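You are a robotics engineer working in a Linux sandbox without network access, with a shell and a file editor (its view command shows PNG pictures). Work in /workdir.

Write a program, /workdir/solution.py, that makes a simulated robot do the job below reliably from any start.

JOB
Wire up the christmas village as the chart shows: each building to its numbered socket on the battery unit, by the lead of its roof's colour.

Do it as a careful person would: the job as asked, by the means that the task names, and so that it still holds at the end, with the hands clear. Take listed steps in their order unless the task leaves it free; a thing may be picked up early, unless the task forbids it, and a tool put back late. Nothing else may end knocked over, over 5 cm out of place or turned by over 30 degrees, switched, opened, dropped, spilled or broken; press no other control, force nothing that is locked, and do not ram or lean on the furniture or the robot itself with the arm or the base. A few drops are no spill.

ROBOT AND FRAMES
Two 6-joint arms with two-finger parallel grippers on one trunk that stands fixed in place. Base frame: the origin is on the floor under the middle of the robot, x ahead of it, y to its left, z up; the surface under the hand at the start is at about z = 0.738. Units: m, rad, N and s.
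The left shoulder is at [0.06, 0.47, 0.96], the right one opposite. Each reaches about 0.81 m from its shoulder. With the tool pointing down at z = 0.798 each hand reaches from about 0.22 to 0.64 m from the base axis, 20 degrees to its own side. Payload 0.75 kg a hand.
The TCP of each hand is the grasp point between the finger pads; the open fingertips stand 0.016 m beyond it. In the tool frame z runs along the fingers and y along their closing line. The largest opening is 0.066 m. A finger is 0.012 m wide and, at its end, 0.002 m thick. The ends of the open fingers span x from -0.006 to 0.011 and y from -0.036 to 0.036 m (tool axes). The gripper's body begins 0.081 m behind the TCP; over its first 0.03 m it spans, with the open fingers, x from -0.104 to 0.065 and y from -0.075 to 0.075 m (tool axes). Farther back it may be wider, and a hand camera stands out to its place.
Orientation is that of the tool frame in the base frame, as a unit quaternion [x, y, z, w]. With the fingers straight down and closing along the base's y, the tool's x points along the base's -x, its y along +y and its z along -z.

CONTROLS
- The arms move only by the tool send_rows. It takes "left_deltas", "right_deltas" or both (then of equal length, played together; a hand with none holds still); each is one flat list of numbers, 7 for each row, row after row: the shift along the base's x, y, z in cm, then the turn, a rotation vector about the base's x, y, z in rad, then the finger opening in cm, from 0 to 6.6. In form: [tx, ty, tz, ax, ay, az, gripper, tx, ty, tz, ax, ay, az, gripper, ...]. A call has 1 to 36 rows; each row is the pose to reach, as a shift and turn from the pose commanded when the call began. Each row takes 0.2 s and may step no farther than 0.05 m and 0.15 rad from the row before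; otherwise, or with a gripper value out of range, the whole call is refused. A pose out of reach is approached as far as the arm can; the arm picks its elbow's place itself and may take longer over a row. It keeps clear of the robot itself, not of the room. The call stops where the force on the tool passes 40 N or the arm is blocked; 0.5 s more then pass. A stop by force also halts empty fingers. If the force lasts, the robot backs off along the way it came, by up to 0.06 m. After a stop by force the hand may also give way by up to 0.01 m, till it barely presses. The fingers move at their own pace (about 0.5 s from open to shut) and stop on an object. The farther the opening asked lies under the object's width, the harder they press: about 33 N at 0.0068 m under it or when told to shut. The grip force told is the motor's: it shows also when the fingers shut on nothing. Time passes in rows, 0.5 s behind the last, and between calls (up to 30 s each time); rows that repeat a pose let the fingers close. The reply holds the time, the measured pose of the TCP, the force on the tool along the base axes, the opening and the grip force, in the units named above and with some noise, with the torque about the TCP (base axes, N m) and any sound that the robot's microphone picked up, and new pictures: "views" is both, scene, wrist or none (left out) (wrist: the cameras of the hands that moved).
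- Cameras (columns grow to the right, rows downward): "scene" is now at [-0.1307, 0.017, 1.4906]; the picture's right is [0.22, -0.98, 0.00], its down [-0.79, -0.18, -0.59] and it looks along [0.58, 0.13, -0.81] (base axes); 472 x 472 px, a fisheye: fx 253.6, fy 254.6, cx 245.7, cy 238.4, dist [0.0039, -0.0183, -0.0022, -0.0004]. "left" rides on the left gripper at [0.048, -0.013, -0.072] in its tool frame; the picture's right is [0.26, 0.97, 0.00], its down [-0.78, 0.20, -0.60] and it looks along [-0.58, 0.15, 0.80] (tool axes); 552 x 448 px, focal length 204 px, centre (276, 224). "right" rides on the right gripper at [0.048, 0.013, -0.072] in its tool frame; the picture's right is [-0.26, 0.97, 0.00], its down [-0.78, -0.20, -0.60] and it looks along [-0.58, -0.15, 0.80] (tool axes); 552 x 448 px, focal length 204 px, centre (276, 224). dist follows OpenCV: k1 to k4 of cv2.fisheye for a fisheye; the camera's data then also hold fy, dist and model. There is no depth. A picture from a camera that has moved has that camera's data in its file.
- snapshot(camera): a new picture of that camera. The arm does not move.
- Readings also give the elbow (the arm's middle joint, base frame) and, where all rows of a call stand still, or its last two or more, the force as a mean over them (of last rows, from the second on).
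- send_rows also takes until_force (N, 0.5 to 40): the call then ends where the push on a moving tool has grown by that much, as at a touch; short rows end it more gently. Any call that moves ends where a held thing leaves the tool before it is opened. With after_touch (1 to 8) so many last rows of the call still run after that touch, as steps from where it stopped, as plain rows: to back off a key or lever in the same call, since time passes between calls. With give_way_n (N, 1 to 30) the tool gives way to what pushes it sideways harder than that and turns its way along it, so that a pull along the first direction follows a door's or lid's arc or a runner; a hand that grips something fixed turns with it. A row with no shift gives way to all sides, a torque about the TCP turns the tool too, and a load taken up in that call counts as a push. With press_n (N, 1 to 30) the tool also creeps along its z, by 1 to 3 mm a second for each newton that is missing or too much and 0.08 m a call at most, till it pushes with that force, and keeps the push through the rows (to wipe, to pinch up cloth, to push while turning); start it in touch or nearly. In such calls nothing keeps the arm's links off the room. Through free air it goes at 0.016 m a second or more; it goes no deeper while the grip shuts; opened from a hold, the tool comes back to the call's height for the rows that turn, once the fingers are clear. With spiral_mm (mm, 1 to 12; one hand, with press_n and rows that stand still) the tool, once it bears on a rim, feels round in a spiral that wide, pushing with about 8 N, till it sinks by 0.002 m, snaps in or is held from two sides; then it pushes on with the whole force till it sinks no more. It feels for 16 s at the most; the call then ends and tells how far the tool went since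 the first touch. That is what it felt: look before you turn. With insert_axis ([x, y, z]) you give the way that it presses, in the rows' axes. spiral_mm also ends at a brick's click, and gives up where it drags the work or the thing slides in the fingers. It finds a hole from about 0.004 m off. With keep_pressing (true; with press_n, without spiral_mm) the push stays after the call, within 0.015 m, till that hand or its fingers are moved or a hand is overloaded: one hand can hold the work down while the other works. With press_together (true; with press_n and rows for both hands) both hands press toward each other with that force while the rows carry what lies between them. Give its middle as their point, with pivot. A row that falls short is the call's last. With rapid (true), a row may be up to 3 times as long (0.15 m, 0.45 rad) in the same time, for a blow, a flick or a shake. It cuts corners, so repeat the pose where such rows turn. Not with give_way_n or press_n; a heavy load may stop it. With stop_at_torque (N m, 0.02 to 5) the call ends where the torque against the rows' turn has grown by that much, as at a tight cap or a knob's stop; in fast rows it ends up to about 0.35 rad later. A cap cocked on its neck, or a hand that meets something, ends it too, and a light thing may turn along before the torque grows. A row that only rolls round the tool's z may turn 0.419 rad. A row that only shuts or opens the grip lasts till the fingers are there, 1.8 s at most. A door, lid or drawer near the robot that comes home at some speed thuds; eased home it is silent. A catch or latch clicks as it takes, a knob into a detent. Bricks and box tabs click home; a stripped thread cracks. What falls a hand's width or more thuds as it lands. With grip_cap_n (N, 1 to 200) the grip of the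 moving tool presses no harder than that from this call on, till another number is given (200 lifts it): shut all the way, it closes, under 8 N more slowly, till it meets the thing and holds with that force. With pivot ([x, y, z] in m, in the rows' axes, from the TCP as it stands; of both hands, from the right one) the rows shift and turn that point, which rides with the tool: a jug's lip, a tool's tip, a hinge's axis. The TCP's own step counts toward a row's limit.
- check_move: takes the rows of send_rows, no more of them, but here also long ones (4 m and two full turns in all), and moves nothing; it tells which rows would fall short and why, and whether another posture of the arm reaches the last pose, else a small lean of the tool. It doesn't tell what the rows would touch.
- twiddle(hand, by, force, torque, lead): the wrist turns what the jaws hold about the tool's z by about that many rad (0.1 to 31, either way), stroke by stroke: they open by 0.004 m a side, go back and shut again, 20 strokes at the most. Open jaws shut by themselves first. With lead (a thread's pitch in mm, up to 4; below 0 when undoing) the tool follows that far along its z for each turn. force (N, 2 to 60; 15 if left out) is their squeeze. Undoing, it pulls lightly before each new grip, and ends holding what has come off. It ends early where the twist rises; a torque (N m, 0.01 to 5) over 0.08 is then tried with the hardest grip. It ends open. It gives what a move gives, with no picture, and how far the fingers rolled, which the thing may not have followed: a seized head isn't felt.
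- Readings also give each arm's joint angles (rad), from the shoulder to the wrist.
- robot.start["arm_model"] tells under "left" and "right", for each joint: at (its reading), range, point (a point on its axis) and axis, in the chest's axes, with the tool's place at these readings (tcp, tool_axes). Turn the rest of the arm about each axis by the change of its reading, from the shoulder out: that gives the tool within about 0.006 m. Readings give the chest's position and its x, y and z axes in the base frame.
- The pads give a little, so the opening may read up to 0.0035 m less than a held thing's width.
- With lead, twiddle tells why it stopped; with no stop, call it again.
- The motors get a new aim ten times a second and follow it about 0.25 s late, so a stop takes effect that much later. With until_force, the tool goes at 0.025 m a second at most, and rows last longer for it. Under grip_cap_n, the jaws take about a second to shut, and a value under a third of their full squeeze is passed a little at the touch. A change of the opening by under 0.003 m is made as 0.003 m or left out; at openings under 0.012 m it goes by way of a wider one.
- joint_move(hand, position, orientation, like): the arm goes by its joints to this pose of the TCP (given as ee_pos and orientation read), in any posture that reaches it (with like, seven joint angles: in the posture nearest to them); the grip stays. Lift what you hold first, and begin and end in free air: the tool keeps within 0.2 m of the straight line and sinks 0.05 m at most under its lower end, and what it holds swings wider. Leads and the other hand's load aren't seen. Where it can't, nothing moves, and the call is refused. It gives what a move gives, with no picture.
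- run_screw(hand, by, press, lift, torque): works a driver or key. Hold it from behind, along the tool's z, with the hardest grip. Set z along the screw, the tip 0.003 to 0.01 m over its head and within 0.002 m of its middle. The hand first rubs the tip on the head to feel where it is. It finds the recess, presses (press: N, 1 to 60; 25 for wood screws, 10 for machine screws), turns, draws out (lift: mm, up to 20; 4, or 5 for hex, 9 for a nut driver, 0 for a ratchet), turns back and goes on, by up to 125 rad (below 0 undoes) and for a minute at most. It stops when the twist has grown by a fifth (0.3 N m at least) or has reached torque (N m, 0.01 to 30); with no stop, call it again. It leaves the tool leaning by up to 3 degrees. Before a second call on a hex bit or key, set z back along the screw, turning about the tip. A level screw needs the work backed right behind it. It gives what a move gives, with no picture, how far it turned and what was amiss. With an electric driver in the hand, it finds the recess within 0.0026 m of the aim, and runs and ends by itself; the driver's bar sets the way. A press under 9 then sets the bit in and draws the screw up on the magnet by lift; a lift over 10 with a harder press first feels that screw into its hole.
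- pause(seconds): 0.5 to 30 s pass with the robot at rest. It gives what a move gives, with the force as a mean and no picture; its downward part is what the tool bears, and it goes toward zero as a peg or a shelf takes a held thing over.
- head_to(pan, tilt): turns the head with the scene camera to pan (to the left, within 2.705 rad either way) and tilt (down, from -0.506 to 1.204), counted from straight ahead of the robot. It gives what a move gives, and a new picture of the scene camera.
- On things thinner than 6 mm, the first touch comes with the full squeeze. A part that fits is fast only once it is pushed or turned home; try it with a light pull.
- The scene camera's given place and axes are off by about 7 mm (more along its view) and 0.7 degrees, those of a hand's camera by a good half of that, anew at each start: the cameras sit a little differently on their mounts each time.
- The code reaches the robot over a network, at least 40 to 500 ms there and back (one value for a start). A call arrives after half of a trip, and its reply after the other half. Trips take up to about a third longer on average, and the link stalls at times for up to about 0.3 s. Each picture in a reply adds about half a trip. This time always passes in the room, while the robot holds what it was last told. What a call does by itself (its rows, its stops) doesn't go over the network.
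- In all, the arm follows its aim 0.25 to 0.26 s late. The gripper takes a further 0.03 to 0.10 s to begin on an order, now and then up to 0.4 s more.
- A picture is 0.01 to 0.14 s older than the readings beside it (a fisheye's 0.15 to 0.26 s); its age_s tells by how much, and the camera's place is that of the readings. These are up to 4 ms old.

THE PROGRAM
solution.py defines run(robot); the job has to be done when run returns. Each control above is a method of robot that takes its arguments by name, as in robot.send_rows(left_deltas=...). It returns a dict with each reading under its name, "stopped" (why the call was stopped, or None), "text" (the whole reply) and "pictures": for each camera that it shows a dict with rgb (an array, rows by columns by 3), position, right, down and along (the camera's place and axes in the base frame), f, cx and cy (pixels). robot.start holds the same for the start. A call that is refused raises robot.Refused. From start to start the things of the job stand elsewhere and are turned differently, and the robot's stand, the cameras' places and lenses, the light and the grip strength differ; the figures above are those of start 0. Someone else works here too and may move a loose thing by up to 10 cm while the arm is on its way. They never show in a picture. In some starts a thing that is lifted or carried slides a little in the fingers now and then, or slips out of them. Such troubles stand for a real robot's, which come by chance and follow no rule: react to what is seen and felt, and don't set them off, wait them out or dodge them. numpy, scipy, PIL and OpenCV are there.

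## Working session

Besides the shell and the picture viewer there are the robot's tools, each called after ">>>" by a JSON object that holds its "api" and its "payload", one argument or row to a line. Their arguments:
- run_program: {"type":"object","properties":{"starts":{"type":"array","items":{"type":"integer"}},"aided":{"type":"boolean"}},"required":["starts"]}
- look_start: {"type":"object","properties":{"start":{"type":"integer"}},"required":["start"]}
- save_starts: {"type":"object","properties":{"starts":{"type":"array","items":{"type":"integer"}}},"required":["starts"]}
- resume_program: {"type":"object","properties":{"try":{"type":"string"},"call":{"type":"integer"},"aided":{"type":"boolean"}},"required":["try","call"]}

Start 0 reads:
time_s: 0.0
left_ee_pos: [0.3683, 0.2794, 1.051]
left_orientation: [0.001, 1.0, 0.006, -0.01]
left_contact_force: [-0.5, 0.0, -0.2]
left_torque: [0.01, 0.04, -0.06]
left_grip_width: 0.066
left_finger_force: 0.0
left_joint angles: [0.553, 0.026, 0.0, 1.569, 0.0, 1.571, 0.55]
left_elbow: [0.117, 0.4352, 1.2579]
right_ee_pos: [0.3436, -0.0756, 1.028]
right_orientation: [-0.003, 1.0, -0.01, -0.008]
right_contact_force: [-0.1, -0.3, -0.2]
right_torque: [-0.02, 0.0, -0.01]
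right_grip_width: 0.066
right_finger_force: 0.2
right_joint angles: [0.948, 0.483, 0.0, 0.99, 0.002, 1.695, 0.939]
right_elbow: [0.1719, -0.3141, 1.198]
chest position: [-0.0, -0.0001, 0.96]
chest axes: [[1.0, 0.0, 0.0], [0.0, 1.0, 0.0], [0.0, 0.0, 1.0]]
head pan, tilt: [0.22, 0.939]
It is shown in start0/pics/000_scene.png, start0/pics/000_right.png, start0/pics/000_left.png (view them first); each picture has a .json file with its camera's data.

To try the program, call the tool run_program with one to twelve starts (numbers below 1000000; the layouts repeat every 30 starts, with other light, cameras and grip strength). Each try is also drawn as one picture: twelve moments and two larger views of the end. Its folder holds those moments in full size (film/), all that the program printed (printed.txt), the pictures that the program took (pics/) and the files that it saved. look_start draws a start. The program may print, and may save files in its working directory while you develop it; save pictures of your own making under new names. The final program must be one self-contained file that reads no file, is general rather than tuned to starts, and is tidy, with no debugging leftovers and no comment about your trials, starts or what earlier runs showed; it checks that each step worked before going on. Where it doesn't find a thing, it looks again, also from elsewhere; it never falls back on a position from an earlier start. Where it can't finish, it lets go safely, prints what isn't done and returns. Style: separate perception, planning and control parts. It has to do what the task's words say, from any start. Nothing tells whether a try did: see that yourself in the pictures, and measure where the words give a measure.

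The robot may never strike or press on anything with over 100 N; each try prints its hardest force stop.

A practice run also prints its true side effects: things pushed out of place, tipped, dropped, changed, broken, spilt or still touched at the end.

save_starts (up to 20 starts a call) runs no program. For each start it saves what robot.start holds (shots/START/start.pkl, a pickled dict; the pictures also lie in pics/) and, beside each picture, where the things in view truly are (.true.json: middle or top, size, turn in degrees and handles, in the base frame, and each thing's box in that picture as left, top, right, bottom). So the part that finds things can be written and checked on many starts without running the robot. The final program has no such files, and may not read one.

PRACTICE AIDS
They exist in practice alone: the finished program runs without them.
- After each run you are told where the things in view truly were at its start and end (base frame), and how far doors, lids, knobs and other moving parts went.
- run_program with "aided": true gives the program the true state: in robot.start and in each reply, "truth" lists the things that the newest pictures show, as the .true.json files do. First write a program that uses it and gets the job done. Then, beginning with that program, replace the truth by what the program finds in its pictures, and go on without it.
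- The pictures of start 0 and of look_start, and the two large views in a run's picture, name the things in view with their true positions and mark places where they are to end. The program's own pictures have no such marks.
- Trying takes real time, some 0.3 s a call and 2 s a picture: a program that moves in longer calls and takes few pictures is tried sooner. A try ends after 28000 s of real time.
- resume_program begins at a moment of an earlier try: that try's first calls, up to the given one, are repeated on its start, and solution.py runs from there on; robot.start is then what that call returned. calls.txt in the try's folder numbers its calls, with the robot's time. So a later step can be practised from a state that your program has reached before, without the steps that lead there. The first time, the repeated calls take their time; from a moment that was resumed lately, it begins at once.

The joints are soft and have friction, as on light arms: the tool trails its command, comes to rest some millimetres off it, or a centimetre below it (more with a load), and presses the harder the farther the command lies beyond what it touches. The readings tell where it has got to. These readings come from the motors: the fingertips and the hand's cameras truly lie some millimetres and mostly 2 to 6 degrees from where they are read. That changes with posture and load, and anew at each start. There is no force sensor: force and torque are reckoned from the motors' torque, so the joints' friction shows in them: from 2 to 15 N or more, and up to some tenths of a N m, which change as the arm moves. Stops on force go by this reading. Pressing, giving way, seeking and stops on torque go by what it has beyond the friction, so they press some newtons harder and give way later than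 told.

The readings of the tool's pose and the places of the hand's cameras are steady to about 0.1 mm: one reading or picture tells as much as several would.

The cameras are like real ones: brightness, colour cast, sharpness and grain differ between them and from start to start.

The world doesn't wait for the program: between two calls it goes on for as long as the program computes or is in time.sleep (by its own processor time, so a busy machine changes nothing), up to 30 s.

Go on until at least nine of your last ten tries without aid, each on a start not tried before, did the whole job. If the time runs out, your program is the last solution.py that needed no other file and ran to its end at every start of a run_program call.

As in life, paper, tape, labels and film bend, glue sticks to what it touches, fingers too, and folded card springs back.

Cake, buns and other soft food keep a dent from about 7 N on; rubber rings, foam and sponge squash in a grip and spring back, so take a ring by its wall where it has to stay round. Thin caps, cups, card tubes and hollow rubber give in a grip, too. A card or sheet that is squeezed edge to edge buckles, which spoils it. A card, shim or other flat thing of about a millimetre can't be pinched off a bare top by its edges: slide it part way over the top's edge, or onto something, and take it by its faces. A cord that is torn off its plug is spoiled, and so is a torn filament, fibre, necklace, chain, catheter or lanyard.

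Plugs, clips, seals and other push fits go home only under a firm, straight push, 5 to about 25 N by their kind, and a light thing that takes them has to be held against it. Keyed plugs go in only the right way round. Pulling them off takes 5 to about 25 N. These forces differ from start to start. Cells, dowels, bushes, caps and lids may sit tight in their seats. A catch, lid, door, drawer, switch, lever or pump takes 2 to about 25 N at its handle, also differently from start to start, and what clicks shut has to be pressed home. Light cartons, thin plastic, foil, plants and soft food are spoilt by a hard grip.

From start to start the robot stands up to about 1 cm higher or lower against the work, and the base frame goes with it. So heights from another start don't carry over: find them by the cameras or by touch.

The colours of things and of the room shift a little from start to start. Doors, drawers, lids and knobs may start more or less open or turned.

```bash
cd /workdir && ls -laR . | head -50 && cat start0/pics/*.json && nproc && free -g && python3 -c "import cv2,numpy,scipy,sys;print(cv2.__version__,numpy.__version__,scipy.__version__,sys.version)"
```

```text
.:
total 16
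drwxr-xr-x  4 agent agent 4096 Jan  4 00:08 .
drwxr-xr-x 22 root  root  4096 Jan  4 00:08 ..
drwxr-xr-x  2 agent agent 4096 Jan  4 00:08 pics
drwxr-xr-x  3 agent agent 4096 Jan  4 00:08 start0

./pics:
total 8
drwxr-xr-x 2 agent agent 4096 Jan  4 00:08 .
drwxr-xr-x 4 agent agent 4096 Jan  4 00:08 ..

./start0:
total 12
drwxr-xr-x 3 agent agent 4096 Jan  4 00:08 .
drwxr-xr-x 4 agent agent 4096 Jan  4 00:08 ..
drwxr-xr-x 2 agent agent 4096 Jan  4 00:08 pics

./start0/pics:
total 1052
drwxr-xr-x 2 agent agent   4096 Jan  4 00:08 .
drwxr-xr-x 3 agent agent   4096 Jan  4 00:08 ..
-rw-r--r-- 1 agent agent    196 Jan  1  1970 000_left.json
-rw-r--r-- 1 agent agent 402481 Jan  1  1970 000_left.png
-rw-r--r-- 1 agent agent    200 Jan  1  1970 000_right.json
-rw-r--r-- 1 agent agent 323391 Jan  1  1970 000_right.png
-rw-r--r-- 1 agent agent    276 Jan  1  1970 000_scene.json
-rw-r--r-- 1 agent agent 327067 Jan  1  1970 000_scene.png
{"position": [0.3206, 0.2655, 1.124], "right": [-0.2526, 0.9674, 0.0179], "down": [0.7885, 0.1951, 0.5834], "along": [0.5609, 0.1614, -0.812], "f": 203.6, "cx": 276.0, "cy": 224.0, "age_s": 0.083}{"position": [0.2972, -0.0623, 1.1008], "right": [0.2491, 0.9683, -0.0226], "down": [0.7861, -0.1884, 0.5887], "along": [0.5658, -0.1644, -0.808], "f": 203.6, "cx": 276.0, "cy": 224.0, "age_s": 0.091}{"position": [-0.1307, 0.017, 1.4906], "right": [0.2174, -0.9761, 0.0], "down": [-0.7872, -0.1753, -0.5913], "along": [0.5771, 0.1285, -0.8065], "f": 253.6, "cx": 245.7, "cy": 238.4, "fy": 254.6, "dist": [0.0039, -0.0183, -0.0022, -0.0004], "model": "fisheye", "age_s": 0.207}2
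               total        used        free      shared  buff/cache   available
Mem:               3           0           3           0           0           3
Swap:              0           0           0
4.12.0 2.3.5 1.16.1 3.13.15 (main, Aug  5 2026, 12:25:43) [GCC 15.3.0]
```

View /workdir/start0/pics/000_scene.png

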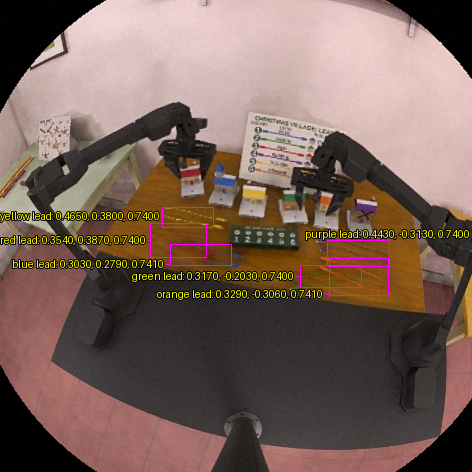

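View /workdir/start0/pics/000_right.png

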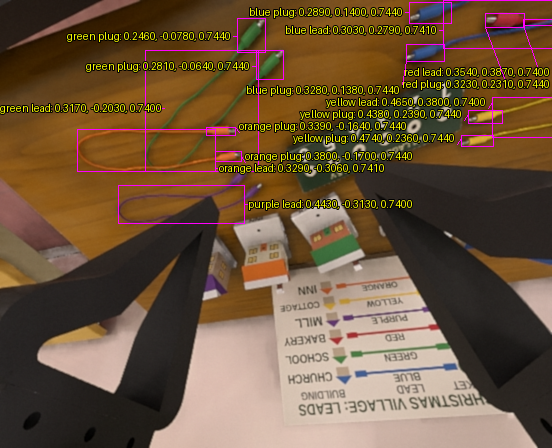

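View /workdir/start0/pics/000_left.png

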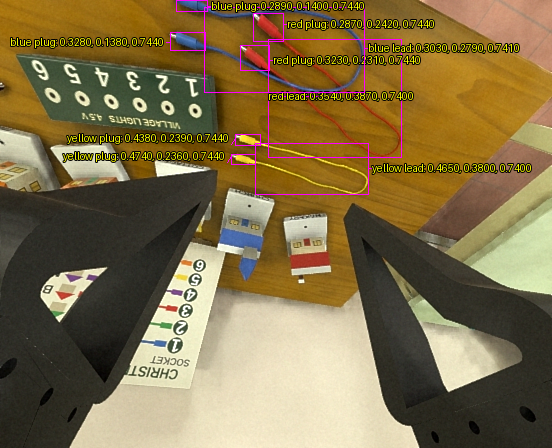

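>>> {"api": "save_starts", "payload": {
  "starts": [0,1,2,3,4,5,6,7,8,9,10,11,12,13,14,15,16,17,18,19]
}}

```text
shots/0: start.pkl, pics/000_scene.true.json, pics/000_right.true.json, pics/000_left.true.json
shots/1: start.pkl, pics/000_scene.true.json, pics/000_right.true.json, pics/000_left.true.json
shots/2: start.pkl, pics/000_scene.true.json, pics/000_right.true.json, pics/000_left.true.json
shots/3: start.pkl, pics/000_scene.true.json, pics/000_right.true.json, pics/000_left.true.json
shots/4: start.pkl, pics/000_scene.true.json, pics/000_right.true.json, pics/000_left.true.json
shots/5: start.pkl, pics/000_scene.true.json, pics/000_right.true.json, pics/000_left.true.json
shots/6: start.pkl, pics/000_scene.true.json, pics/000_right.true.json, pics/000_left.true.json
shots/7: start.pkl, pics/000_scene.true.json, pics/000_right.true.json, pics/000_left.true.json
shots/8: start.pkl, pics/000_scene.true.json, pics/000_right.true.json, pics/000_left.true.json
shots/9: start.pkl, pics/000_scene.true.json, pics/000_right.true.json, pics/000_left.true.json
shots/10: start.pkl, pics/000_scene.true.json, pics/000_right.true.json, pics/000_left.true.json
shots/11: start.pkl, pics/000_scene.true.json, pics/000_right.true.json, pics/000_left.true.json
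shots/12: start.pkl, pics/000_scene.true.json, pics/000_right.true.json, pics/000_left.true.json
shots/13: start.pkl, pics/000_scene.true.json, pics/000_right.true.json, pics/000_left.true.json
shots/14: start.pkl, pics/000_scene.true.json, pics/000_right.true.json, pics/000_left.true.json
shots/15: start.pkl, pics/000_scene.true.json, pics/000_right.true.json, pics/000_left.true.json
shots/16: start.pkl, pics/000_scene.true.json, pics/000_right.true.json, pics/000_left.true.json
shots/17: start.pkl, pics/000_scene.true.json, pics/000_right.true.json, pics/000_left.true.json
shots/18: start.pkl, pics/000_scene.true.json, pics/000_right.true.json, pics/000_left.true.json
shots/19: start.pkl, pics/000_scene.true.json, pics/000_right.true.json, pics/000_left.true.json
```

>>> {"api": "look_start", "payload": {
  "start": 1
}}

```text
time_s: 0.0
left_ee_pos: [0.2775, 0.0821, 1.0645]
left_orientation: [0.003, 1.0, 0.01, -0.006]
left_contact_force: [-0.3, 0.5, -1.6]
left_torque: [0.01, -0.03, -0.01]
left_grip_width: 0.066
left_finger_force: 0.0
left_joint angles: [1.059, 0.323, 0.0, 1.119, 0.002, 1.724, 1.054]
left_elbow: [0.1338, 0.338, 1.2261]
right_ee_pos: [0.3666, -0.1996, 1.0112]
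right_orientation: [-0.002, 1.0, -0.008, -0.009]
right_contact_force: [-0.3, -0.1, 0.3]
right_torque: [-0.03, 0.0, 0.03]
right_grip_width: 0.066
right_finger_force: 0.0
right_joint angles: [0.723, 0.19, 0.0, 1.489, 0.0, 1.487, 0.717]
right_elbow: [0.1459, -0.3937, 1.2431]
chest position: [-0.0, -0.0, 0.96]
chest axes: [[1.0, 0.0, 0.0], [0.0, 1.0, 0.0], [0.0, 0.0, 1.0]]
head pan, tilt: [-0.363, 1.131]
pictures: runs/002_start1/pics/000_scene.png, runs/002_start1/pics/000_right.png, runs/002_start1/pics/000_left.png
```

```bash
cd /workdir && ls -R shots/0 runs; for c in scene left right; do cat shots/0/pics/000_$c.true.json; echo; done; python3 -c "
import pickle
d=pickle.load(open('shots/0/start.pkl','rb'))
for k,v in d.items():
    if k=='pictures':
        for c,p in v.items(): print(c,{a:(b if a!='rgb' else b.shape) for a,b in p.items()})
    else: print(k,repr(v))
"
```

```text
runs:
002_start1

runs/002_start1:
pics

runs/002_start1/pics:
000_left.json
000_left.png
000_right.json
000_right.png
000_scene.json
000_scene.png

shots/0:
pics
start.pkl

shots/0/pics:
000_left.json
000_left.png
000_left.true.json
000_right.json
000_right.png
000_right.true.json
000_scene.json
000_scene.png
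000_scene.true.json
{"time_s": 0.0, "things": [{"name": "red lead", "centre": [0.354, 0.387, 0.74], "corners": [[0.329, 0.25, 0.743], [0.405, 0.496, 0.739], [0.377, 0.508, 0.739], [0.294, 0.262, 0.743]], "top_z": 0.743, "box": [150, 223, 206, 257]}, {"name": "red plug", "centre": [0.287, 0.242, 0.744], "size": [0.012, 0.012, 0.046], "yaw": 162.0, "tilt": 90, "foot_top_z": [0.737, 0.75]}, {"name": "red plug", "centre": [0.323, 0.231, 0.744], "size": [0.012, 0.012, 0.046], "yaw": 162.0, "tilt": 90, "foot_top_z": [0.738, 0.749]}, {"name": "blue lead", "centre": [0.303, 0.279, 0.741], "corners": [[0.29, 0.16, 0.743], [0.329, 0.159, 0.743], [0.32, 0.376, 0.742], [0.276, 0.376, 0.739]], "top_z": 0.743, "box": [170, 244, 231, 265]}, {"name": "blue plug", "centre": [0.289, 0.14, 0.744], "size": [0.012, 0.012, 0.046], "yaw": 178.0, "tilt": 90, "foot_top_z": [0.737, 0.75]}, {"name": "blue plug", "centre": [0.328, 0.138, 0.744], "size": [0.012, 0.012, 0.046], "yaw": 178.0, "tilt": 90, "foot_top_z": [0.737, 0.75]}, {"name": "yellow lead", "centre": [0.465, 0.38, 0.74], "corners": [[0.439, 0.259, 0.743], [0.476, 0.257, 0.743], [0.49, 0.486, 0.739], [0.456, 0.487, 0.739]], "top_z": 0.743, "box": [162, 207, 213, 227]}, {"name": "yellow plug", "centre": [0.438, 0.239, 0.744], "size": [0.012, 0.012, 0.046], "yaw": 176.0, "tilt": 90, "foot_top_z": [0.737, 0.75]}, {"name": "yellow plug", "centre": [0.474, 0.236, 0.744], "size": [0.012, 0.012, 0.046], "yaw": 176.0, "tilt": 90, "foot_top_z": [0.737, 0.75]}, {"name": "green lead", "centre": [0.317, -0.203, 0.74], "corners": [[0.341, -0.309, 0.739], [0.37, -0.295, 0.739], [0.289, -0.083, 0.743], [0.254, -0.097, 0.743]], "top_z": 0.743, "box": [300, 265, 361, 287]}, {"name": "green plug", "centre": [0.246, -0.078, 0.744], "size": [0.012, 0.012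, 0.046], "yaw": 23.0, "tilt": 90, "foot_top_z": [0.738, 0.75]}, {"name": "green plug", "centre": [0.281, -0.064, 0.744], "size": [0.012, 0.012, 0.046], "yaw": 23.0, "tilt": 90, "foot_top_z": [0.738, 0.75]}, {"name": "orange lead", "centre": [0.329, -0.306, 0.741], "corners": [[0.321, -0.41, 0.739], [0.378, -0.191, 0.743], [0.333, -0.184, 0.744], [0.292, -0.407, 0.739]], "top_z": 0.744, "box": [329, 258, 388, 295]}, {"name": "orange plug", "centre": [0.339, -0.164, 0.744], "size": [0.012, 0.012, 0.046], "yaw": -15.0, "tilt": 90, "foot_top_z": [0.737, 0.75]}, {"name": "orange plug", "centre": [0.38, -0.17, 0.744], "size": [0.012, 0.012, 0.046], "yaw": -5.0, "tilt": 90, "foot_top_z": [0.737, 0.75]}, {"name": "purple lead", "centre": [0.443, -0.313, 0.74], "corners": [[0.445, -0.433, 0.739], [0.464, -0.171, 0.743], [0.43, -0.187, 0.743], [0.414, -0.43, 0.739]], "top_z": 0.743, "box": [327, 240, 389, 266]}]}
{"time_s": 0.0, "things": [{"name": "red lead", "centre": [0.354, 0.387, 0.74], "corners": [[0.329, 0.25, 0.743], [0.405, 0.496, 0.739], [0.377, 0.508, 0.739], [0.294, 0.262, 0.743]], "top_z": 0.743, "box": [268, 39, 401, 157]}, {"name": "red plug", "centre": [0.287, 0.242, 0.744], "size": [0.012, 0.012, 0.046], "yaw": 162.0, "tilt": 90, "foot_top_z": [0.737, 0.75], "box": [253, 13, 283, 41]}, {"name": "red plug", "centre": [0.323, 0.231, 0.744], "size": [0.012, 0.012, 0.046], "yaw": 162.0, "tilt": 90, "foot_top_z": [0.738, 0.749], "box": [240, 45, 269, 70]}, {"name": "blue lead", "centre": [0.303, 0.279, 0.741], "corners": [[0.29, 0.16, 0.743], [0.329, 0.159, 0.743], [0.32, 0.376, 0.742], [0.276, 0.376, 0.739]], "top_z": 0.743, "box": [204, 7, 364, 92]}, {"name": "blue plug", "centre": [0.289, 0.14, 0.744], "size": [0.012, 0.012, 0.046], "yaw": 178.0, "tilt": 90, "foot_top_z":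 [0.737, 0.75], "box": [176, 0, 207, 11]}, {"name": "blue plug", "centre": [0.328, 0.138, 0.744], "size": [0.012, 0.012, 0.046], "yaw": 178.0, "tilt": 90, "foot_top_z": [0.737, 0.75], "box": [170, 32, 205, 50]}, {"name": "yellow lead", "centre": [0.465, 0.38, 0.74], "corners": [[0.439, 0.259, 0.743], [0.476, 0.257, 0.743], [0.49, 0.486, 0.739], [0.456, 0.487, 0.739]], "top_z": 0.743, "box": [255, 143, 368, 194]}, {"name": "yellow plug", "centre": [0.438, 0.239, 0.744], "size": [0.012, 0.012, 0.046], "yaw": 176.0, "tilt": 90, "foot_top_z": [0.737, 0.75], "box": [235, 134, 260, 145]}, {"name": "yellow plug", "centre": [0.474, 0.236, 0.744], "size": [0.012, 0.012, 0.046], "yaw": 176.0, "tilt": 90, "foot_top_z": [0.737, 0.75], "box": [231, 154, 255, 164]}, {"name": "green lead", "centre": [0.317, -0.203, 0.74], "corners": [[0.341, -0.309, 0.739], [0.37, -0.295, 0.739], [0.289, -0.083, 0.743], [0.254, -0.097, 0.743]], "top_z": 0.743}, {"name": "green plug", "centre": [0.246, -0.078, 0.744], "size": [0.012, 0.012, 0.046], "yaw": 23.0, "tilt": 90, "foot_top_z": [0.738, 0.75]}, {"name": "green plug", "centre": [0.281, -0.064, 0.744], "size": [0.012, 0.012, 0.046], "yaw": 23.0, "tilt": 90, "foot_top_z": [0.738, 0.75]}, {"name": "orange lead", "centre": [0.329, -0.306, 0.741], "corners": [[0.321, -0.41, 0.739], [0.378, -0.191, 0.743], [0.333, -0.184, 0.744], [0.292, -0.407, 0.739]], "top_z": 0.744}, {"name": "orange plug", "centre": [0.339, -0.164, 0.744], "size": [0.012, 0.012, 0.046], "yaw": -15.0, "tilt": 90, "foot_top_z": [0.737, 0.75]}, {"name": "orange plug", "centre": [0.38, -0.17, 0.744], "size": [0.012, 0.012, 0.046], "yaw": -5.0, "tilt": 90, "foot_top_z": [0.737, 0.75]}, {"name": "purple lead", "centre": [0.443, -0.313, 0.74], "corners": [[0.445, -0.433, 0.739], [0.464,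 -0.171, 0.743], [0.43, -0.187, 0.743], [0.414, -0.43, 0.739]], "top_z": 0.743}]}
{"time_s": 0.0, "things": [{"name": "red lead", "centre": [0.354, 0.387, 0.74], "corners": [[0.329, 0.25, 0.743], [0.405, 0.496, 0.739], [0.377, 0.508, 0.739], [0.294, 0.262, 0.743]], "top_z": 0.743, "box": [523, 19, 552, 25]}, {"name": "red plug", "centre": [0.287, 0.242, 0.744], "size": [0.012, 0.012, 0.046], "yaw": 162.0, "tilt": 90, "foot_top_z": [0.737, 0.75]}, {"name": "red plug", "centre": [0.323, 0.231, 0.744], "size": [0.012, 0.012, 0.046], "yaw": 162.0, "tilt": 90, "foot_top_z": [0.738, 0.749], "box": [485, 13, 524, 27]}, {"name": "blue lead", "centre": [0.303, 0.279, 0.741], "corners": [[0.29, 0.16, 0.743], [0.329, 0.159, 0.743], [0.32, 0.376, 0.742], [0.276, 0.376, 0.739]], "top_z": 0.743, "box": [443, 0, 552, 48]}, {"name": "blue plug", "centre": [0.289, 0.14, 0.744], "size": [0.012, 0.012, 0.046], "yaw": 178.0, "tilt": 90, "foot_top_z": [0.737, 0.75], "box": [409, 2, 451, 23]}, {"name": "blue plug", "centre": [0.328, 0.138, 0.744], "size": [0.012, 0.012, 0.046], "yaw": 178.0, "tilt": 90, "foot_top_z": [0.737, 0.75], "box": [406, 44, 444, 61]}, {"name": "yellow lead", "centre": [0.465, 0.38, 0.74], "corners": [[0.439, 0.259, 0.743], [0.476, 0.257, 0.743], [0.49, 0.486, 0.739], [0.456, 0.487, 0.739]], "top_z": 0.743, "box": [492, 97, 552, 137]}, {"name": "yellow plug", "centre": [0.438, 0.239, 0.744], "size": [0.012, 0.012, 0.046], "yaw": 176.0, "tilt": 90, "foot_top_z": [0.737, 0.75], "box": [468, 110, 502, 123]}, {"name": "yellow plug", "centre": [0.474, 0.236, 0.744], "size": [0.012, 0.012, 0.046], "yaw": 176.0, "tilt": 90, "foot_top_z": [0.737, 0.75], "box": [461, 135, 493, 146]}, {"name": "green lead", "centre": [0.317, -0.203, 0.74], "corners": [[0.341, -0.309, 0.739], [0.37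, -0.295, 0.739], [0.289, -0.083, 0.743], [0.254, -0.097, 0.743]], "top_z": 0.743, "box": [145, 50, 258, 171]}, {"name": "green plug", "centre": [0.246, -0.078, 0.744], "size": [0.012, 0.012, 0.046], "yaw": 23.0, "tilt": 90, "foot_top_z": [0.738, 0.75], "box": [237, 18, 265, 52]}, {"name": "green plug", "centre": [0.281, -0.064, 0.744], "size": [0.012, 0.012, 0.046], "yaw": 23.0, "tilt": 90, "foot_top_z": [0.738, 0.75], "box": [256, 50, 283, 79]}, {"name": "orange lead", "centre": [0.329, -0.306, 0.741], "corners": [[0.321, -0.41, 0.739], [0.378, -0.191, 0.743], [0.333, -0.184, 0.744], [0.292, -0.407, 0.739]], "top_z": 0.744, "box": [77, 129, 215, 171]}, {"name": "orange plug", "centre": [0.339, -0.164, 0.744], "size": [0.012, 0.012, 0.046], "yaw": -15.0, "tilt": 90, "foot_top_z": [0.737, 0.75], "box": [206, 127, 235, 135]}, {"name": "orange plug", "centre": [0.38, -0.17, 0.744], "size": [0.012, 0.012, 0.046], "yaw": -5.0, "tilt": 90, "foot_top_z": [0.737, 0.75], "box": [215, 151, 241, 161]}, {"name": "purple lead", "centre": [0.443, -0.313, 0.74], "corners": [[0.445, -0.433, 0.739], [0.464, -0.171, 0.743], [0.43, -0.187, 0.743], [0.414, -0.43, 0.739]], "top_z": 0.743, "box": [118, 185, 244, 223]}]}
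stopped None
text 'time_s: 0.0\nleft_ee_pos: [0.3683, 0.2794, 1.051]\nleft_orientation: [0.001, 1.0, 0.006, -0.01]\nleft_contact_force: [-0.5, 0.0, -0.2]\nleft_torque: [0.01, 0.04, -0.06]\nleft_grip_width: 0.066\nleft_finger_force: 0.0\nleft_joint angles: [0.553, 0.026, 0.0, 1.569, 0.0, 1.571, 0.55]\nleft_elbow: [0.117, 0.4352, 1.2579]\nright_ee_pos: [0.3436, -0.0756, 1.028]\nright_orientation: [-0.003, 1.0, -0.01, -0.008]\nright_contact_force: [-0.1, -0.3, -0.2]\nright_torque: [-0.02, 0.0, -0.01]\nright_grip_width: 0.066\nright_finger_force: 0.2\nright_joint angles: [0.948, 0.483, 0.0, 0.99, 0.002, 1.695, 0.939]\nright_elbow: [0.1719, -0.3141, 1.198]\nchest position: [-0.0, -0.0001, 0.96]\nchest axes: [[1.0, 0.0, 0.0], [0.0, 1.0, 0.0], [0.0, 0.0, 1.0]]\nhead pan, tilt: [0.22, 0.939]'
time_s 0.0
left_ee_pos [0.3683, 0.2794, 1.051]
left_orientation [0.001, 1.0, 0.006, -0.01]
left_contact_force [-0.5, 0.0, -0.2]
left_torque [0.01, 0.04, -0.06]
left_grip_width 0.066
left_finger_force 0.0
left_joint angles [0.553, 0.026, 0.0, 1.569, 0.0, 1.571, 0.55]
left_elbow [0.117, 0.4352, 1.2579]
right_ee_pos [0.3436, -0.0756, 1.028]
right_orientation [-0.003, 1.0, -0.01, -0.008]
right_contact_force [-0.1, -0.3, -0.2]
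right_torque [-0.02, 0.0, -0.01]
right_grip_width 0.066
right_finger_force 0.2
right_joint angles [0.948, 0.483, 0.0, 0.99, 0.002, 1.695, 0.939]
right_elbow [0.1719, -0.3141, 1.198]
chest position [-0.0, -0.0001, 0.96]
chest axes [[1.0, 0.0, 0.0], [0.0, 1.0, 0.0], [0.0, 0.0, 1.0]]
head pan, tilt [0.22, 0.939]
scene {'position': array([-0.1307,  0.017 ,  1.4906]), 'right': array([ 0.2174, -0.9761,  0.    ]), 'down': array([-0.7872, -0.1753, -0.5913]), 'along': array([ 0.5771,  0.1285, -0.8065]), 'f': 253.6, 'cx': 245.7, 'cy': 238.4, 'fy': 254.6, 'dist': array([ 0.0039, -0.0183, -0.0022, -0.0004]), 'model': 'fisheye', 'age_s': 0.207, 'rgb': (472, 472, 3)}
right {'position': array([ 0.2972, -0.0623,  1.1008]), 'right': array([ 0.2491,  0.9683, -0.0226]), 'down': array([ 0.7861, -0.1884,  0.5887]), 'along': array([ 0.5658, -0.1644, -0.808 ]), 'f': 203.6, 'cx': 276.0, 'cy': 224.0, 'age_s': 0.091, 'rgb': (448, 552, 3)}
left {'position': array([0.3206, 0.2655, 1.124 ]), 'right': array([-0.2526,  0.9674,  0.0179]), 'down': array([0.7885, 0.1951, 0.5834]), 'along': array([ 0.5609,  0.1614, -0.812 ]), 'f': 203.6, 'cx': 276.0, 'cy': 224.0, 'age_s': 0.083, 'rgb': (448, 552, 3)}
arm_model {'left': {'at': [0.55379, 0.02653, 0.0, 1.56957, 0.0, 1.5701, 0.55048], 'range': [[-3.05433, 3.05433], [-1.81514, 1.22173], [0.0, 0.0], [0.03491, 3.10669], [-3.05433, 3.05433], [-1.8326, 2.19911], [-3.05433, 3.05433]], 'point': [[0.06, 0.47, -0.048], [0.06, 0.47, 0.0], [0.06, 0.47, 0.0], [0.1174, 0.4345, 0.2983], [0.2875, 0.3294, 0.2932], [0.3725, 0.2768, 0.2907], [0.3703, 0.2782, 0.186]], 'axis': [[0.0, 0.0, -1.0], [0.5258, 0.8506, 0.0], [0.0, 0.0, 0.0], [0.5258, 0.8506, 0.0], [-0.8503, 0.5257, 0.0254], [0.5259, 0.8506, 0.0001], [0.021, -0.013, 0.9997]], 'slides': [False, False, False, False, False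, False, False], 'tcp': [0.3684, 0.2794, 0.091], 'tool_axes': [[-0.9998, 0.0024, 0.0202], [0.0026, 0.9999, 0.013], [-0.0202, 0.013, -0.9997]]}, 'right': {'at': [0.94719, 0.48276, 0.0, 0.98943, 0.00122, 1.69437, 0.93864], 'range': [[-3.05433, 3.05433], [-1.81514, 1.22173], [0.0, 0.0], [0.03491, 3.10669], [-3.05433, 3.05433], [-1.8326, 2.19911], [-3.05433, 3.05433]], 'point': [[0.06, -0.47, -0.0481], [0.06, -0.47, 0.0], [0.06, -0.47, 0.0], [0.1721, -0.3141, 0.2381], [0.2884, -0.1526, 0.2578], [0.3465, -0.0718, 0.2676], [0.3448, -0.0739, 0.1629]], 'axis': [[0.0, 0.0, 1.0], [-0.8118, 0.584, 0.0], [0.0, 0.0, 0.0], [-0.8118, 0.584, 0.0], [0.5812, 0.8078, 0.0985], [-0.8118, 0.5839, 0.0011], [-0.0155, -0.0196, -0.9997]], 'slides': [False, False, False, False, False, False, False], 'tcp': [0.3435, -0.0757, 0.0679], 'tool_axes': [[-0.9999, -0.0078, 0.0149], [-0.0081, 0.9998, -0.0195], [-0.0147, -0.0196, -0.9997]]}}
```

>>> {"api": "save_starts", "payload": {
  "starts": [20,21,22,23,24,25,26,27,28,29]
}}

```text
shots/20: start.pkl, pics/000_scene.true.json, pics/000_right.true.json, pics/000_left.true.json
shots/21: start.pkl, pics/000_scene.true.json, pics/000_right.true.json, pics/000_left.true.json
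shots/22: start.pkl, pics/000_scene.true.json, pics/000_right.true.json, pics/000_left.true.json
shots/23: start.pkl, pics/000_scene.true.json, pics/000_right.true.json, pics/000_left.true.json
shots/24: start.pkl, pics/000_scene.true.json, pics/000_right.true.json, pics/000_left.true.json
shots/25: start.pkl, pics/000_scene.true.json, pics/000_right.true.json, pics/000_left.true.json
shots/26: start.pkl, pics/000_scene.true.json, pics/000_right.true.json, pics/000_left.true.json
shots/27: start.pkl, pics/000_scene.true.json, pics/000_right.true.json, pics/000_left.true.json
shots/28: start.pkl, pics/000_scene.true.json, pics/000_right.true.json, pics/000_left.true.json
shots/29: start.pkl, pics/000_scene.true.json, pics/000_right.true.json, pics/000_left.true.json
```

View /workdir/runs/002_start1/pics/000_scene.png

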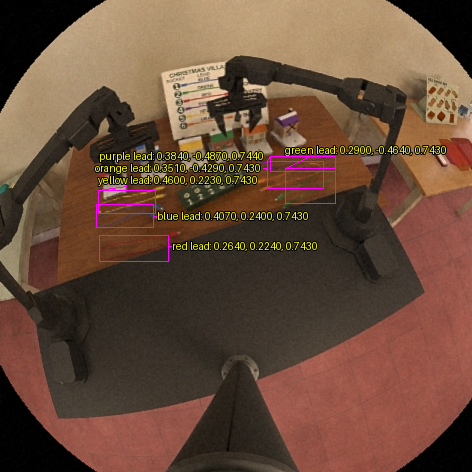

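```bash
cd /workdir && mkdir -p dev/v && cat > dev/mont.py <<'E'
import pickle,numpy as np,cv2
from PIL import Image
for cam in ['scene','left','right']:
  for g in range(5):
    ims=[]
    for s in range(g*6,g*6+6):
        d=pickle.load(open(f'shots/{s}/start.pkl','rb'))
        im=d['pictures'][cam]['rgb'].copy()
        cv2.putText(im,str(s),(5,20),0,0.7,(255,255,0),2)
        ims.append(im)
    m=np.vstack([np.hstack(ims[:3]),np.hstack(ims[3:])])
    Image.fromarray(m).save(f'dev/v/m_{cam}_{g}.png')
E
python3 dev/mont.py
```

```text
(no output)
```

View /workdir/dev/v/m_scene_0.png

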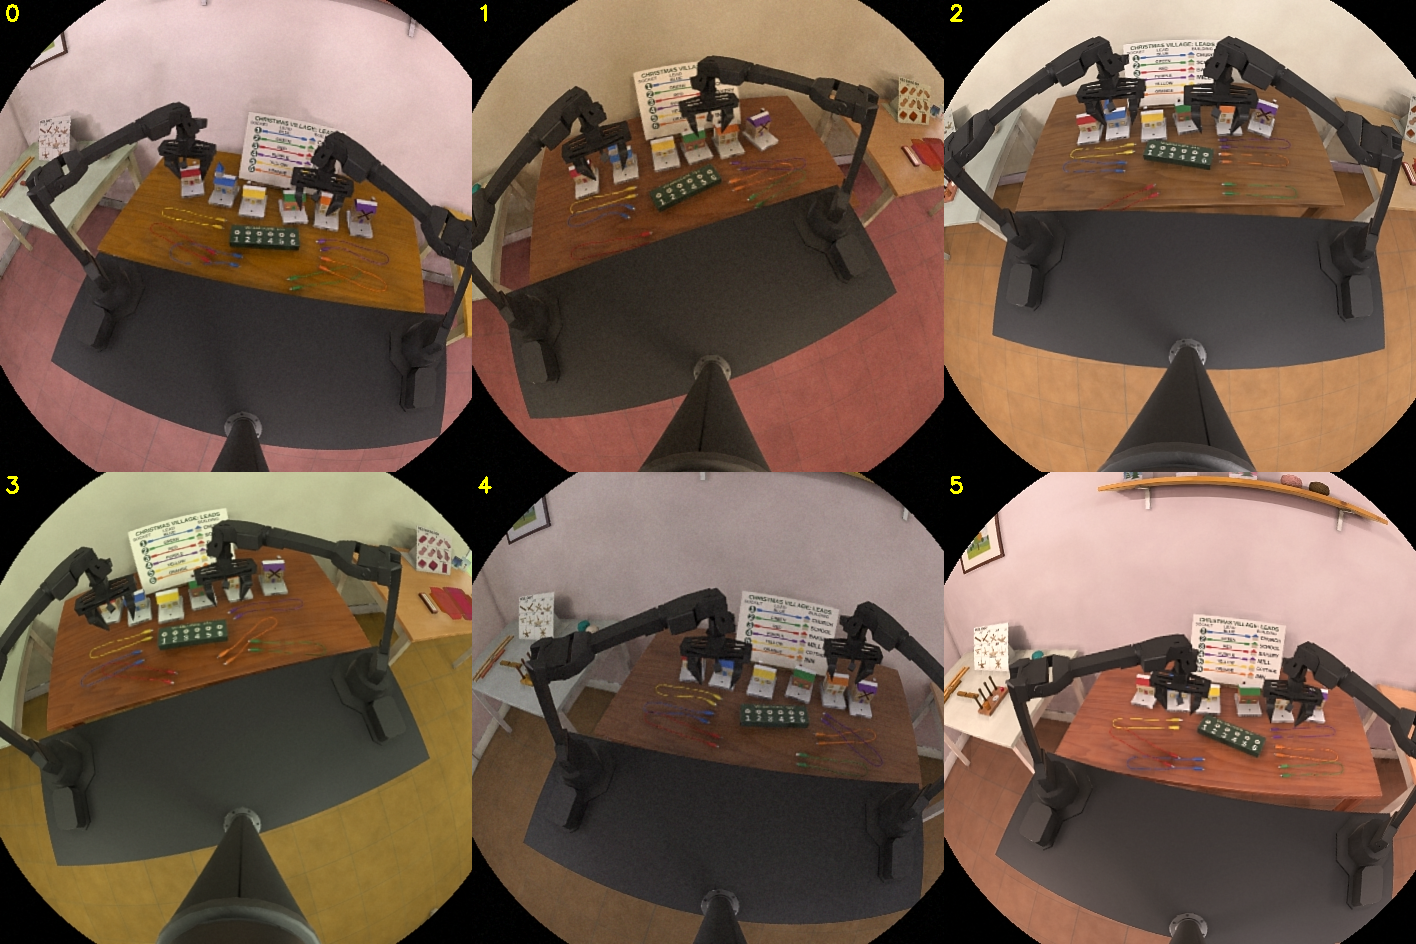

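View /workdir/dev/v/m_left_0.png

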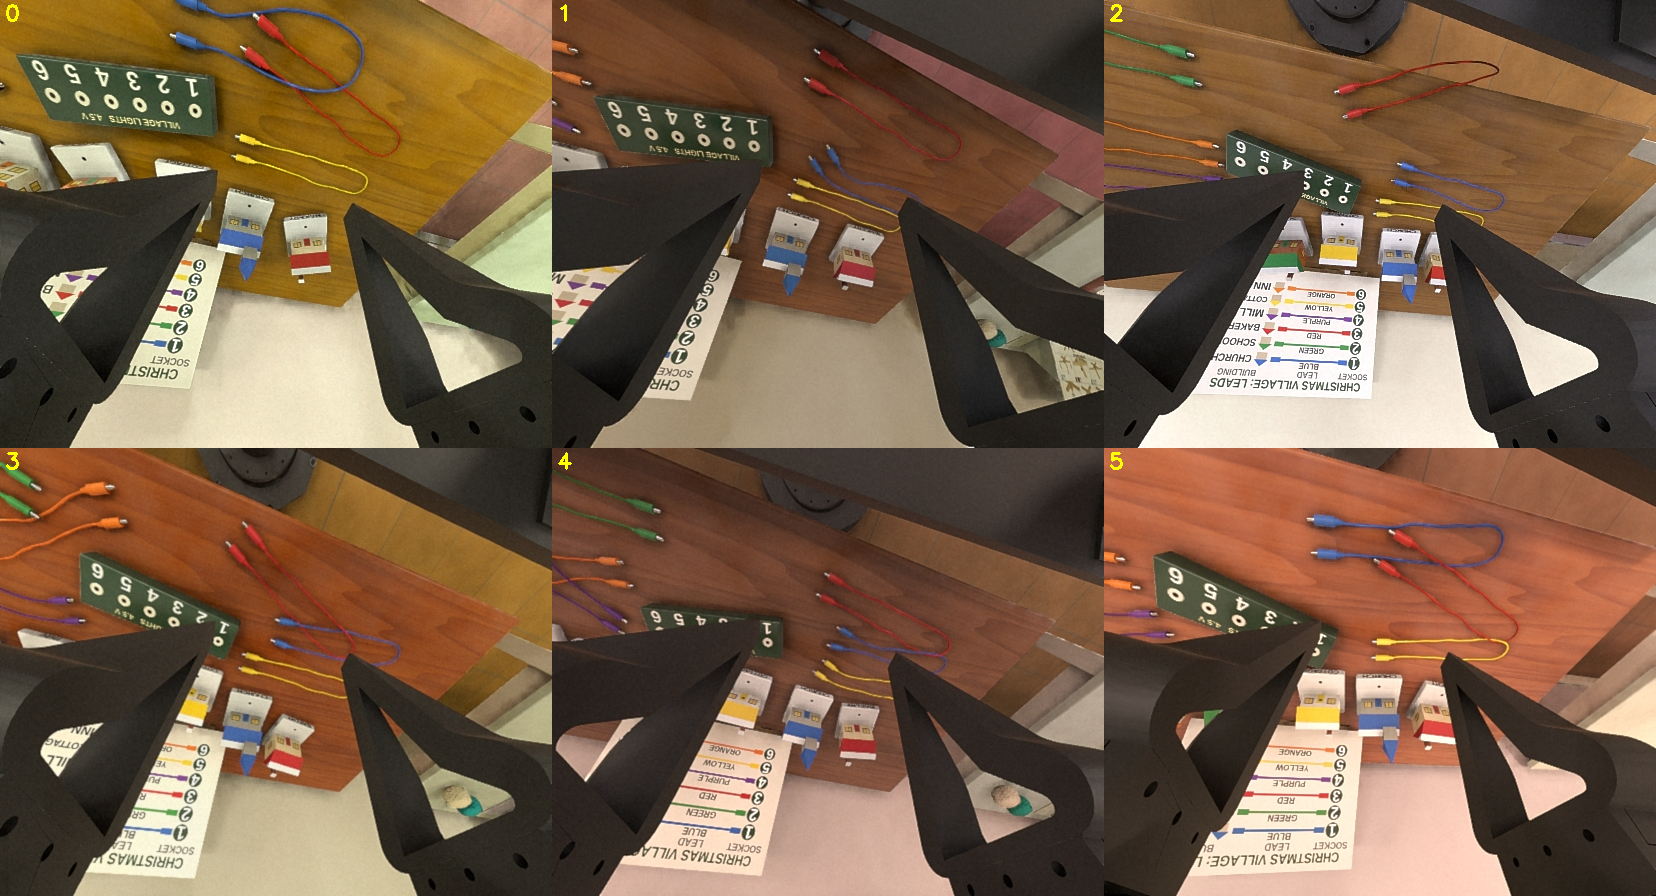

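```bash
cd /workdir && cat > dev/cam.py <<'E'
import numpy as np,cv2
def project(p,P):
    P=np.asarray(P,float); d=P-p['position']
    x=d@p['right'];y=d@p['down'];z=d@p['along']
    if p.get('model')=='fisheye':
        r=np.hypot(x,y);th=np.arctan2(r,z);k=p['dist']
        td=th*(1+k[0]*th**2+k[1]*th**4+k[2]*th**6+k[3]*th**8)
        s=td/np.maximum(r,1e-9)
        return np.stack([p['cx']+p['f']*x*s,p['cy']+p['fy']*y*s],-1)
    return np.stack([p['cx']+p['f']*x/z,p['cy']+p['f']*y/z],-1)
def ortho(p,z,x0=0.15,x1=0.8,y0=-0.62,y1=0.62,res=0.002):
    xs=np.arange(x1,x0,-res);ys=np.arange(y1,y0,-res)
    X,Y=np.meshgrid(xs,ys,indexing='ij')
    uv=project(p,np.stack([X,Y,np.full_like(X,z)],-1)).astype(np.float32)
    return cv2.remap(p['rgb'],uv[...,0],uv[...,1],cv2.INTER_CUBIC)
E
cat > dev/mont2.py <<'E'
import pickle,numpy as np,cv2,sys
sys.path.insert(0,'dev')
from cam import *
from PIL import Image
for g in range(2):
    ims=[]
    for s in range(g*15,g*15+15):
        d=pickle.load(open(f'shots/{s}/start.pkl','rb'))
        im=ortho(d['pictures']['scene'],0.745,res=0.002)
        cv2.putText(im,str(s),(5,20),0,0.7,(255,255,0),2)
        ims.append(im)
    m=np.vstack([np.hstack(ims[i:i+3]) for i in range(0,15,3)])
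    Image.fromarray(m).save(f'dev/v/o_{g}.png')
for s in range(30):
    d=pickle.load(open(f'shots/{s}/start.pkl','rb'))
    print(s,d['chest position'],[ (np.round(p['position'],3).tolist() if c=='scene' else '',p['f'],p['cx'],p['cy'],p['rgb'].shape[:2]) for c,p in d['pictures'].items()])
E
python3 dev/mont2.py
```

```text
0 [-0.0, -0.0001, 0.96] [([-0.131, 0.017, 1.491], 253.6, 245.7, 238.4, (472, 472)), ('', 203.6, 276.0, 224.0, (448, 552)), ('', 203.6, 276.0, 224.0, (448, 552))]
1 [-0.0, -0.0, 0.96] [([-0.147, -0.023, 1.477], 253.6, 245.7, 238.4, (472, 472)), ('', 203.6, 276.0, 224.0, (448, 552)), ('', 203.6, 276.0, 224.0, (448, 552))]
2 [-0.0001, -0.0002, 0.9601] [([-0.148, 0.002, 1.473], 253.6, 245.7, 238.4, (472, 472)), ('', 203.6, 276.0, 224.0, (448, 552)), ('', 203.6, 276.0, 224.0, (448, 552))]
3 [0.0001, 0.0002, 0.9602] [([-0.151, -0.018, 1.473], 253.6, 245.7, 238.4, (472, 472)), ('', 203.6, 276.0, 224.0, (448, 552)), ('', 203.6, 276.0, 224.0, (448, 552))]
4 [-0.0, 0.0001, 0.9599] [([-0.129, 0.014, 1.492], 253.6, 245.7, 238.4, (472, 472)), ('', 203.6, 276.0, 224.0, (448, 552)), ('', 203.6, 276.0, 224.0, (448, 552))]
5 [-0.0003, -0.0001, 0.9601] [([-0.123, 0.019, 1.502], 253.6, 245.7, 238.4, (472, 472)), ('', 203.6, 276.0, 224.0, (448, 552)), ('', 203.6, 276.0, 224.0, (448, 552))]
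6 [-0.0, -0.0001, 0.9599] [([-0.129, -0.034, 1.5], 253.6, 245.7, 238.4, (472, 472)), ('', 203.6, 276.0, 224.0, (448, 552)), ('', 203.6, 276.0, 224.0, (448, 552))]
7 [0.0, 0.0001, 0.96] [([-0.114, 0.004, 1.516], 253.6, 245.7, 238.4, (472, 472)), ('', 203.6, 276.0, 224.0, (448, 552)), ('', 203.6, 276.0, 224.0, (448, 552))]
8 [-0.0, 0.0, 0.96] [([-0.122, 0.011, 1.501], 253.6, 245.7, 238.4, (472, 472)), ('', 203.6, 276.0, 224.0, (448, 552)), ('', 203.6, 276.0, 224.0, (448, 552))]
9 [-0.0001, 0.0, 0.9601] [([-0.129, 0.0, 1.49], 253.6, 245.7, 238.4, (472, 472)), ('', 203.6, 276.0, 224.0, (448, 552)), ('', 203.6, 276.0, 224.0, (448, 552))]
10 [0.0001, -0.0001, 0.96] [([-0.138, 0.034, 1.489], 253.6, 245.7, 238.4, (472, 472)), ('', 203.6, 276.0, 224.0, (448, 552)), ('', 203.6, 276.0, 224.0, (448, 552))]
11 [0.0001, -0.0, 0.9599] [([-0.113, -0.016, 1.52], 253.6, 245.7, 238.4, (472, 472)), ('', 203.6, 276.0, 224.0, (448, 552)), ('', 203.6, 276.0, 224.0, (448, 552))]
12 [0.0, -0.0001, 0.96] [([-0.111, -0.016, 1.528], 253.6, 245.7, 238.4, (472, 472)), ('', 203.6, 276.0, 224.0, (448, 552)), ('', 203.6, 276.0, 224.0, (448, 552))]
13 [0.0001, 0.0001, 0.96] [([-0.119, 0.029, 1.514], 253.6, 245.7, 238.4, (472, 472)), ('', 203.6, 276.0, 224.0, (448, 552)), ('', 203.6, 276.0, 224.0, (448, 552))]
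14 [-0.0, 0.0001, 0.9601] [([-0.14, 0.026, 1.484], 253.6, 245.7, 238.4, (472, 472)), ('', 203.6, 276.0, 224.0, (448, 552)), ('', 203.6, 276.0, 224.0, (448, 552))]
15 [0.0001, -0.0, 0.96] [([-0.153, -0.022, 1.472], 253.6, 245.7, 238.4, (472, 472)), ('', 203.6, 276.0, 224.0, (448, 552)), ('', 203.6, 276.0, 224.0, (448, 552))]
16 [-0.0002, -0.0, 0.9601] [([-0.148, 0.009, 1.473], 253.6, 245.7, 238.4, (472, 472)), ('', 203.6, 276.0, 224.0, (448, 552)), ('', 203.6, 276.0, 224.0, (448, 552))]
17 [0.0001, 0.0, 0.96] [([-0.134, -0.004, 1.485], 253.6, 245.7, 238.4, (472, 472)), ('', 203.6, 276.0, 224.0, (448, 552)), ('', 203.6, 276.0, 224.0, (448, 552))]
18 [-0.0002, 0.0, 0.9598] [([-0.117, -0.023, 1.514], 253.6, 245.7, 238.4, (472, 472)), ('', 203.6, 276.0, 224.0, (448, 552)), ('', 203.6, 276.0, 224.0, (448, 552))]
19 [-0.0002, -0.0001, 0.9599] [([-0.124, 0.013, 1.498], 253.6, 245.7, 238.4, (472, 472)), ('', 203.6, 276.0, 224.0, (448, 552)), ('', 203.6, 276.0, 224.0, (448, 552))]
20 [0.0002, -0.0, 0.9601] [([-0.149, 0.009, 1.473], 253.6, 245.7, 238.4, (472, 472)), ('', 203.6, 276.0, 224.0, (448, 552)), ('', 203.6, 276.0, 224.0, (448, 552))]
21 [-0.0, -0.0001, 0.96] [([-0.115, -0.013, 1.516], 253.6, 245.7, 238.4, (472, 472)), ('', 203.6, 276.0, 224.0, (448, 552)), ('', 203.6, 276.0, 224.0, (448, 552))]
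22 [-0.0, -0.0001, 0.9602] [([-0.149, 0.022, 1.475], 253.6, 245.7, 238.4, (472, 472)), ('', 203.6, 276.0, 224.0, (448, 552)), ('', 203.6, 276.0, 224.0, (448, 552))]
23 [-0.0001, -0.0, 0.9599] [([-0.114, -0.013, 1.516], 253.6, 245.7, 238.4, (472, 472)), ('', 203.6, 276.0, 224.0, (448, 552)), ('', 203.6, 276.0, 224.0, (448, 552))]
24 [-0.0001, -0.0, 0.96] [([-0.131, -0.024, 1.493], 253.6, 245.7, 238.4, (472, 472)), ('', 203.6, 276.0, 224.0, (448, 552)), ('', 203.6, 276.0, 224.0, (448, 552))]
25 [-0.0001, -0.0, 0.9602] [([-0.136, -0.029, 1.489], 253.6, 245.7, 238.4, (472, 472)), ('', 203.6, 276.0, 224.0, (448, 552)), ('', 203.6, 276.0, 224.0, (448, 552))]
26 [0.0001, -0.0, 0.96] [([-0.14, -0.014, 1.481], 253.6, 245.7, 238.4, (472, 472)), ('', 203.6, 276.0, 224.0, (448, 552)), ('', 203.6, 276.0, 224.0, (448, 552))]
27 [-0.0, 0.0001, 0.96] [([-0.124, 0.005, 1.497], 253.6, 245.7, 238.4, (472, 472)), ('', 203.6, 276.0, 224.0, (448, 552)), ('', 203.6, 276.0, 224.0, (448, 552))]
28 [-0.0, 0.0001, 0.9602] [([-0.127, 0.001, 1.493], 253.6, 245.7, 238.4, (472, 472)), ('', 203.6, 276.0, 224.0, (448, 552)), ('', 203.6, 276.0, 224.0, (448, 552))]
29 [0.0001, -0.0, 0.9601] [([-0.114, 0.01, 1.517], 253.6, 245.7, 238.4, (472, 472)), ('', 203.6, 276.0, 224.0, (448, 552)), ('', 203.6, 276.0, 224.0, (448, 552))]
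```

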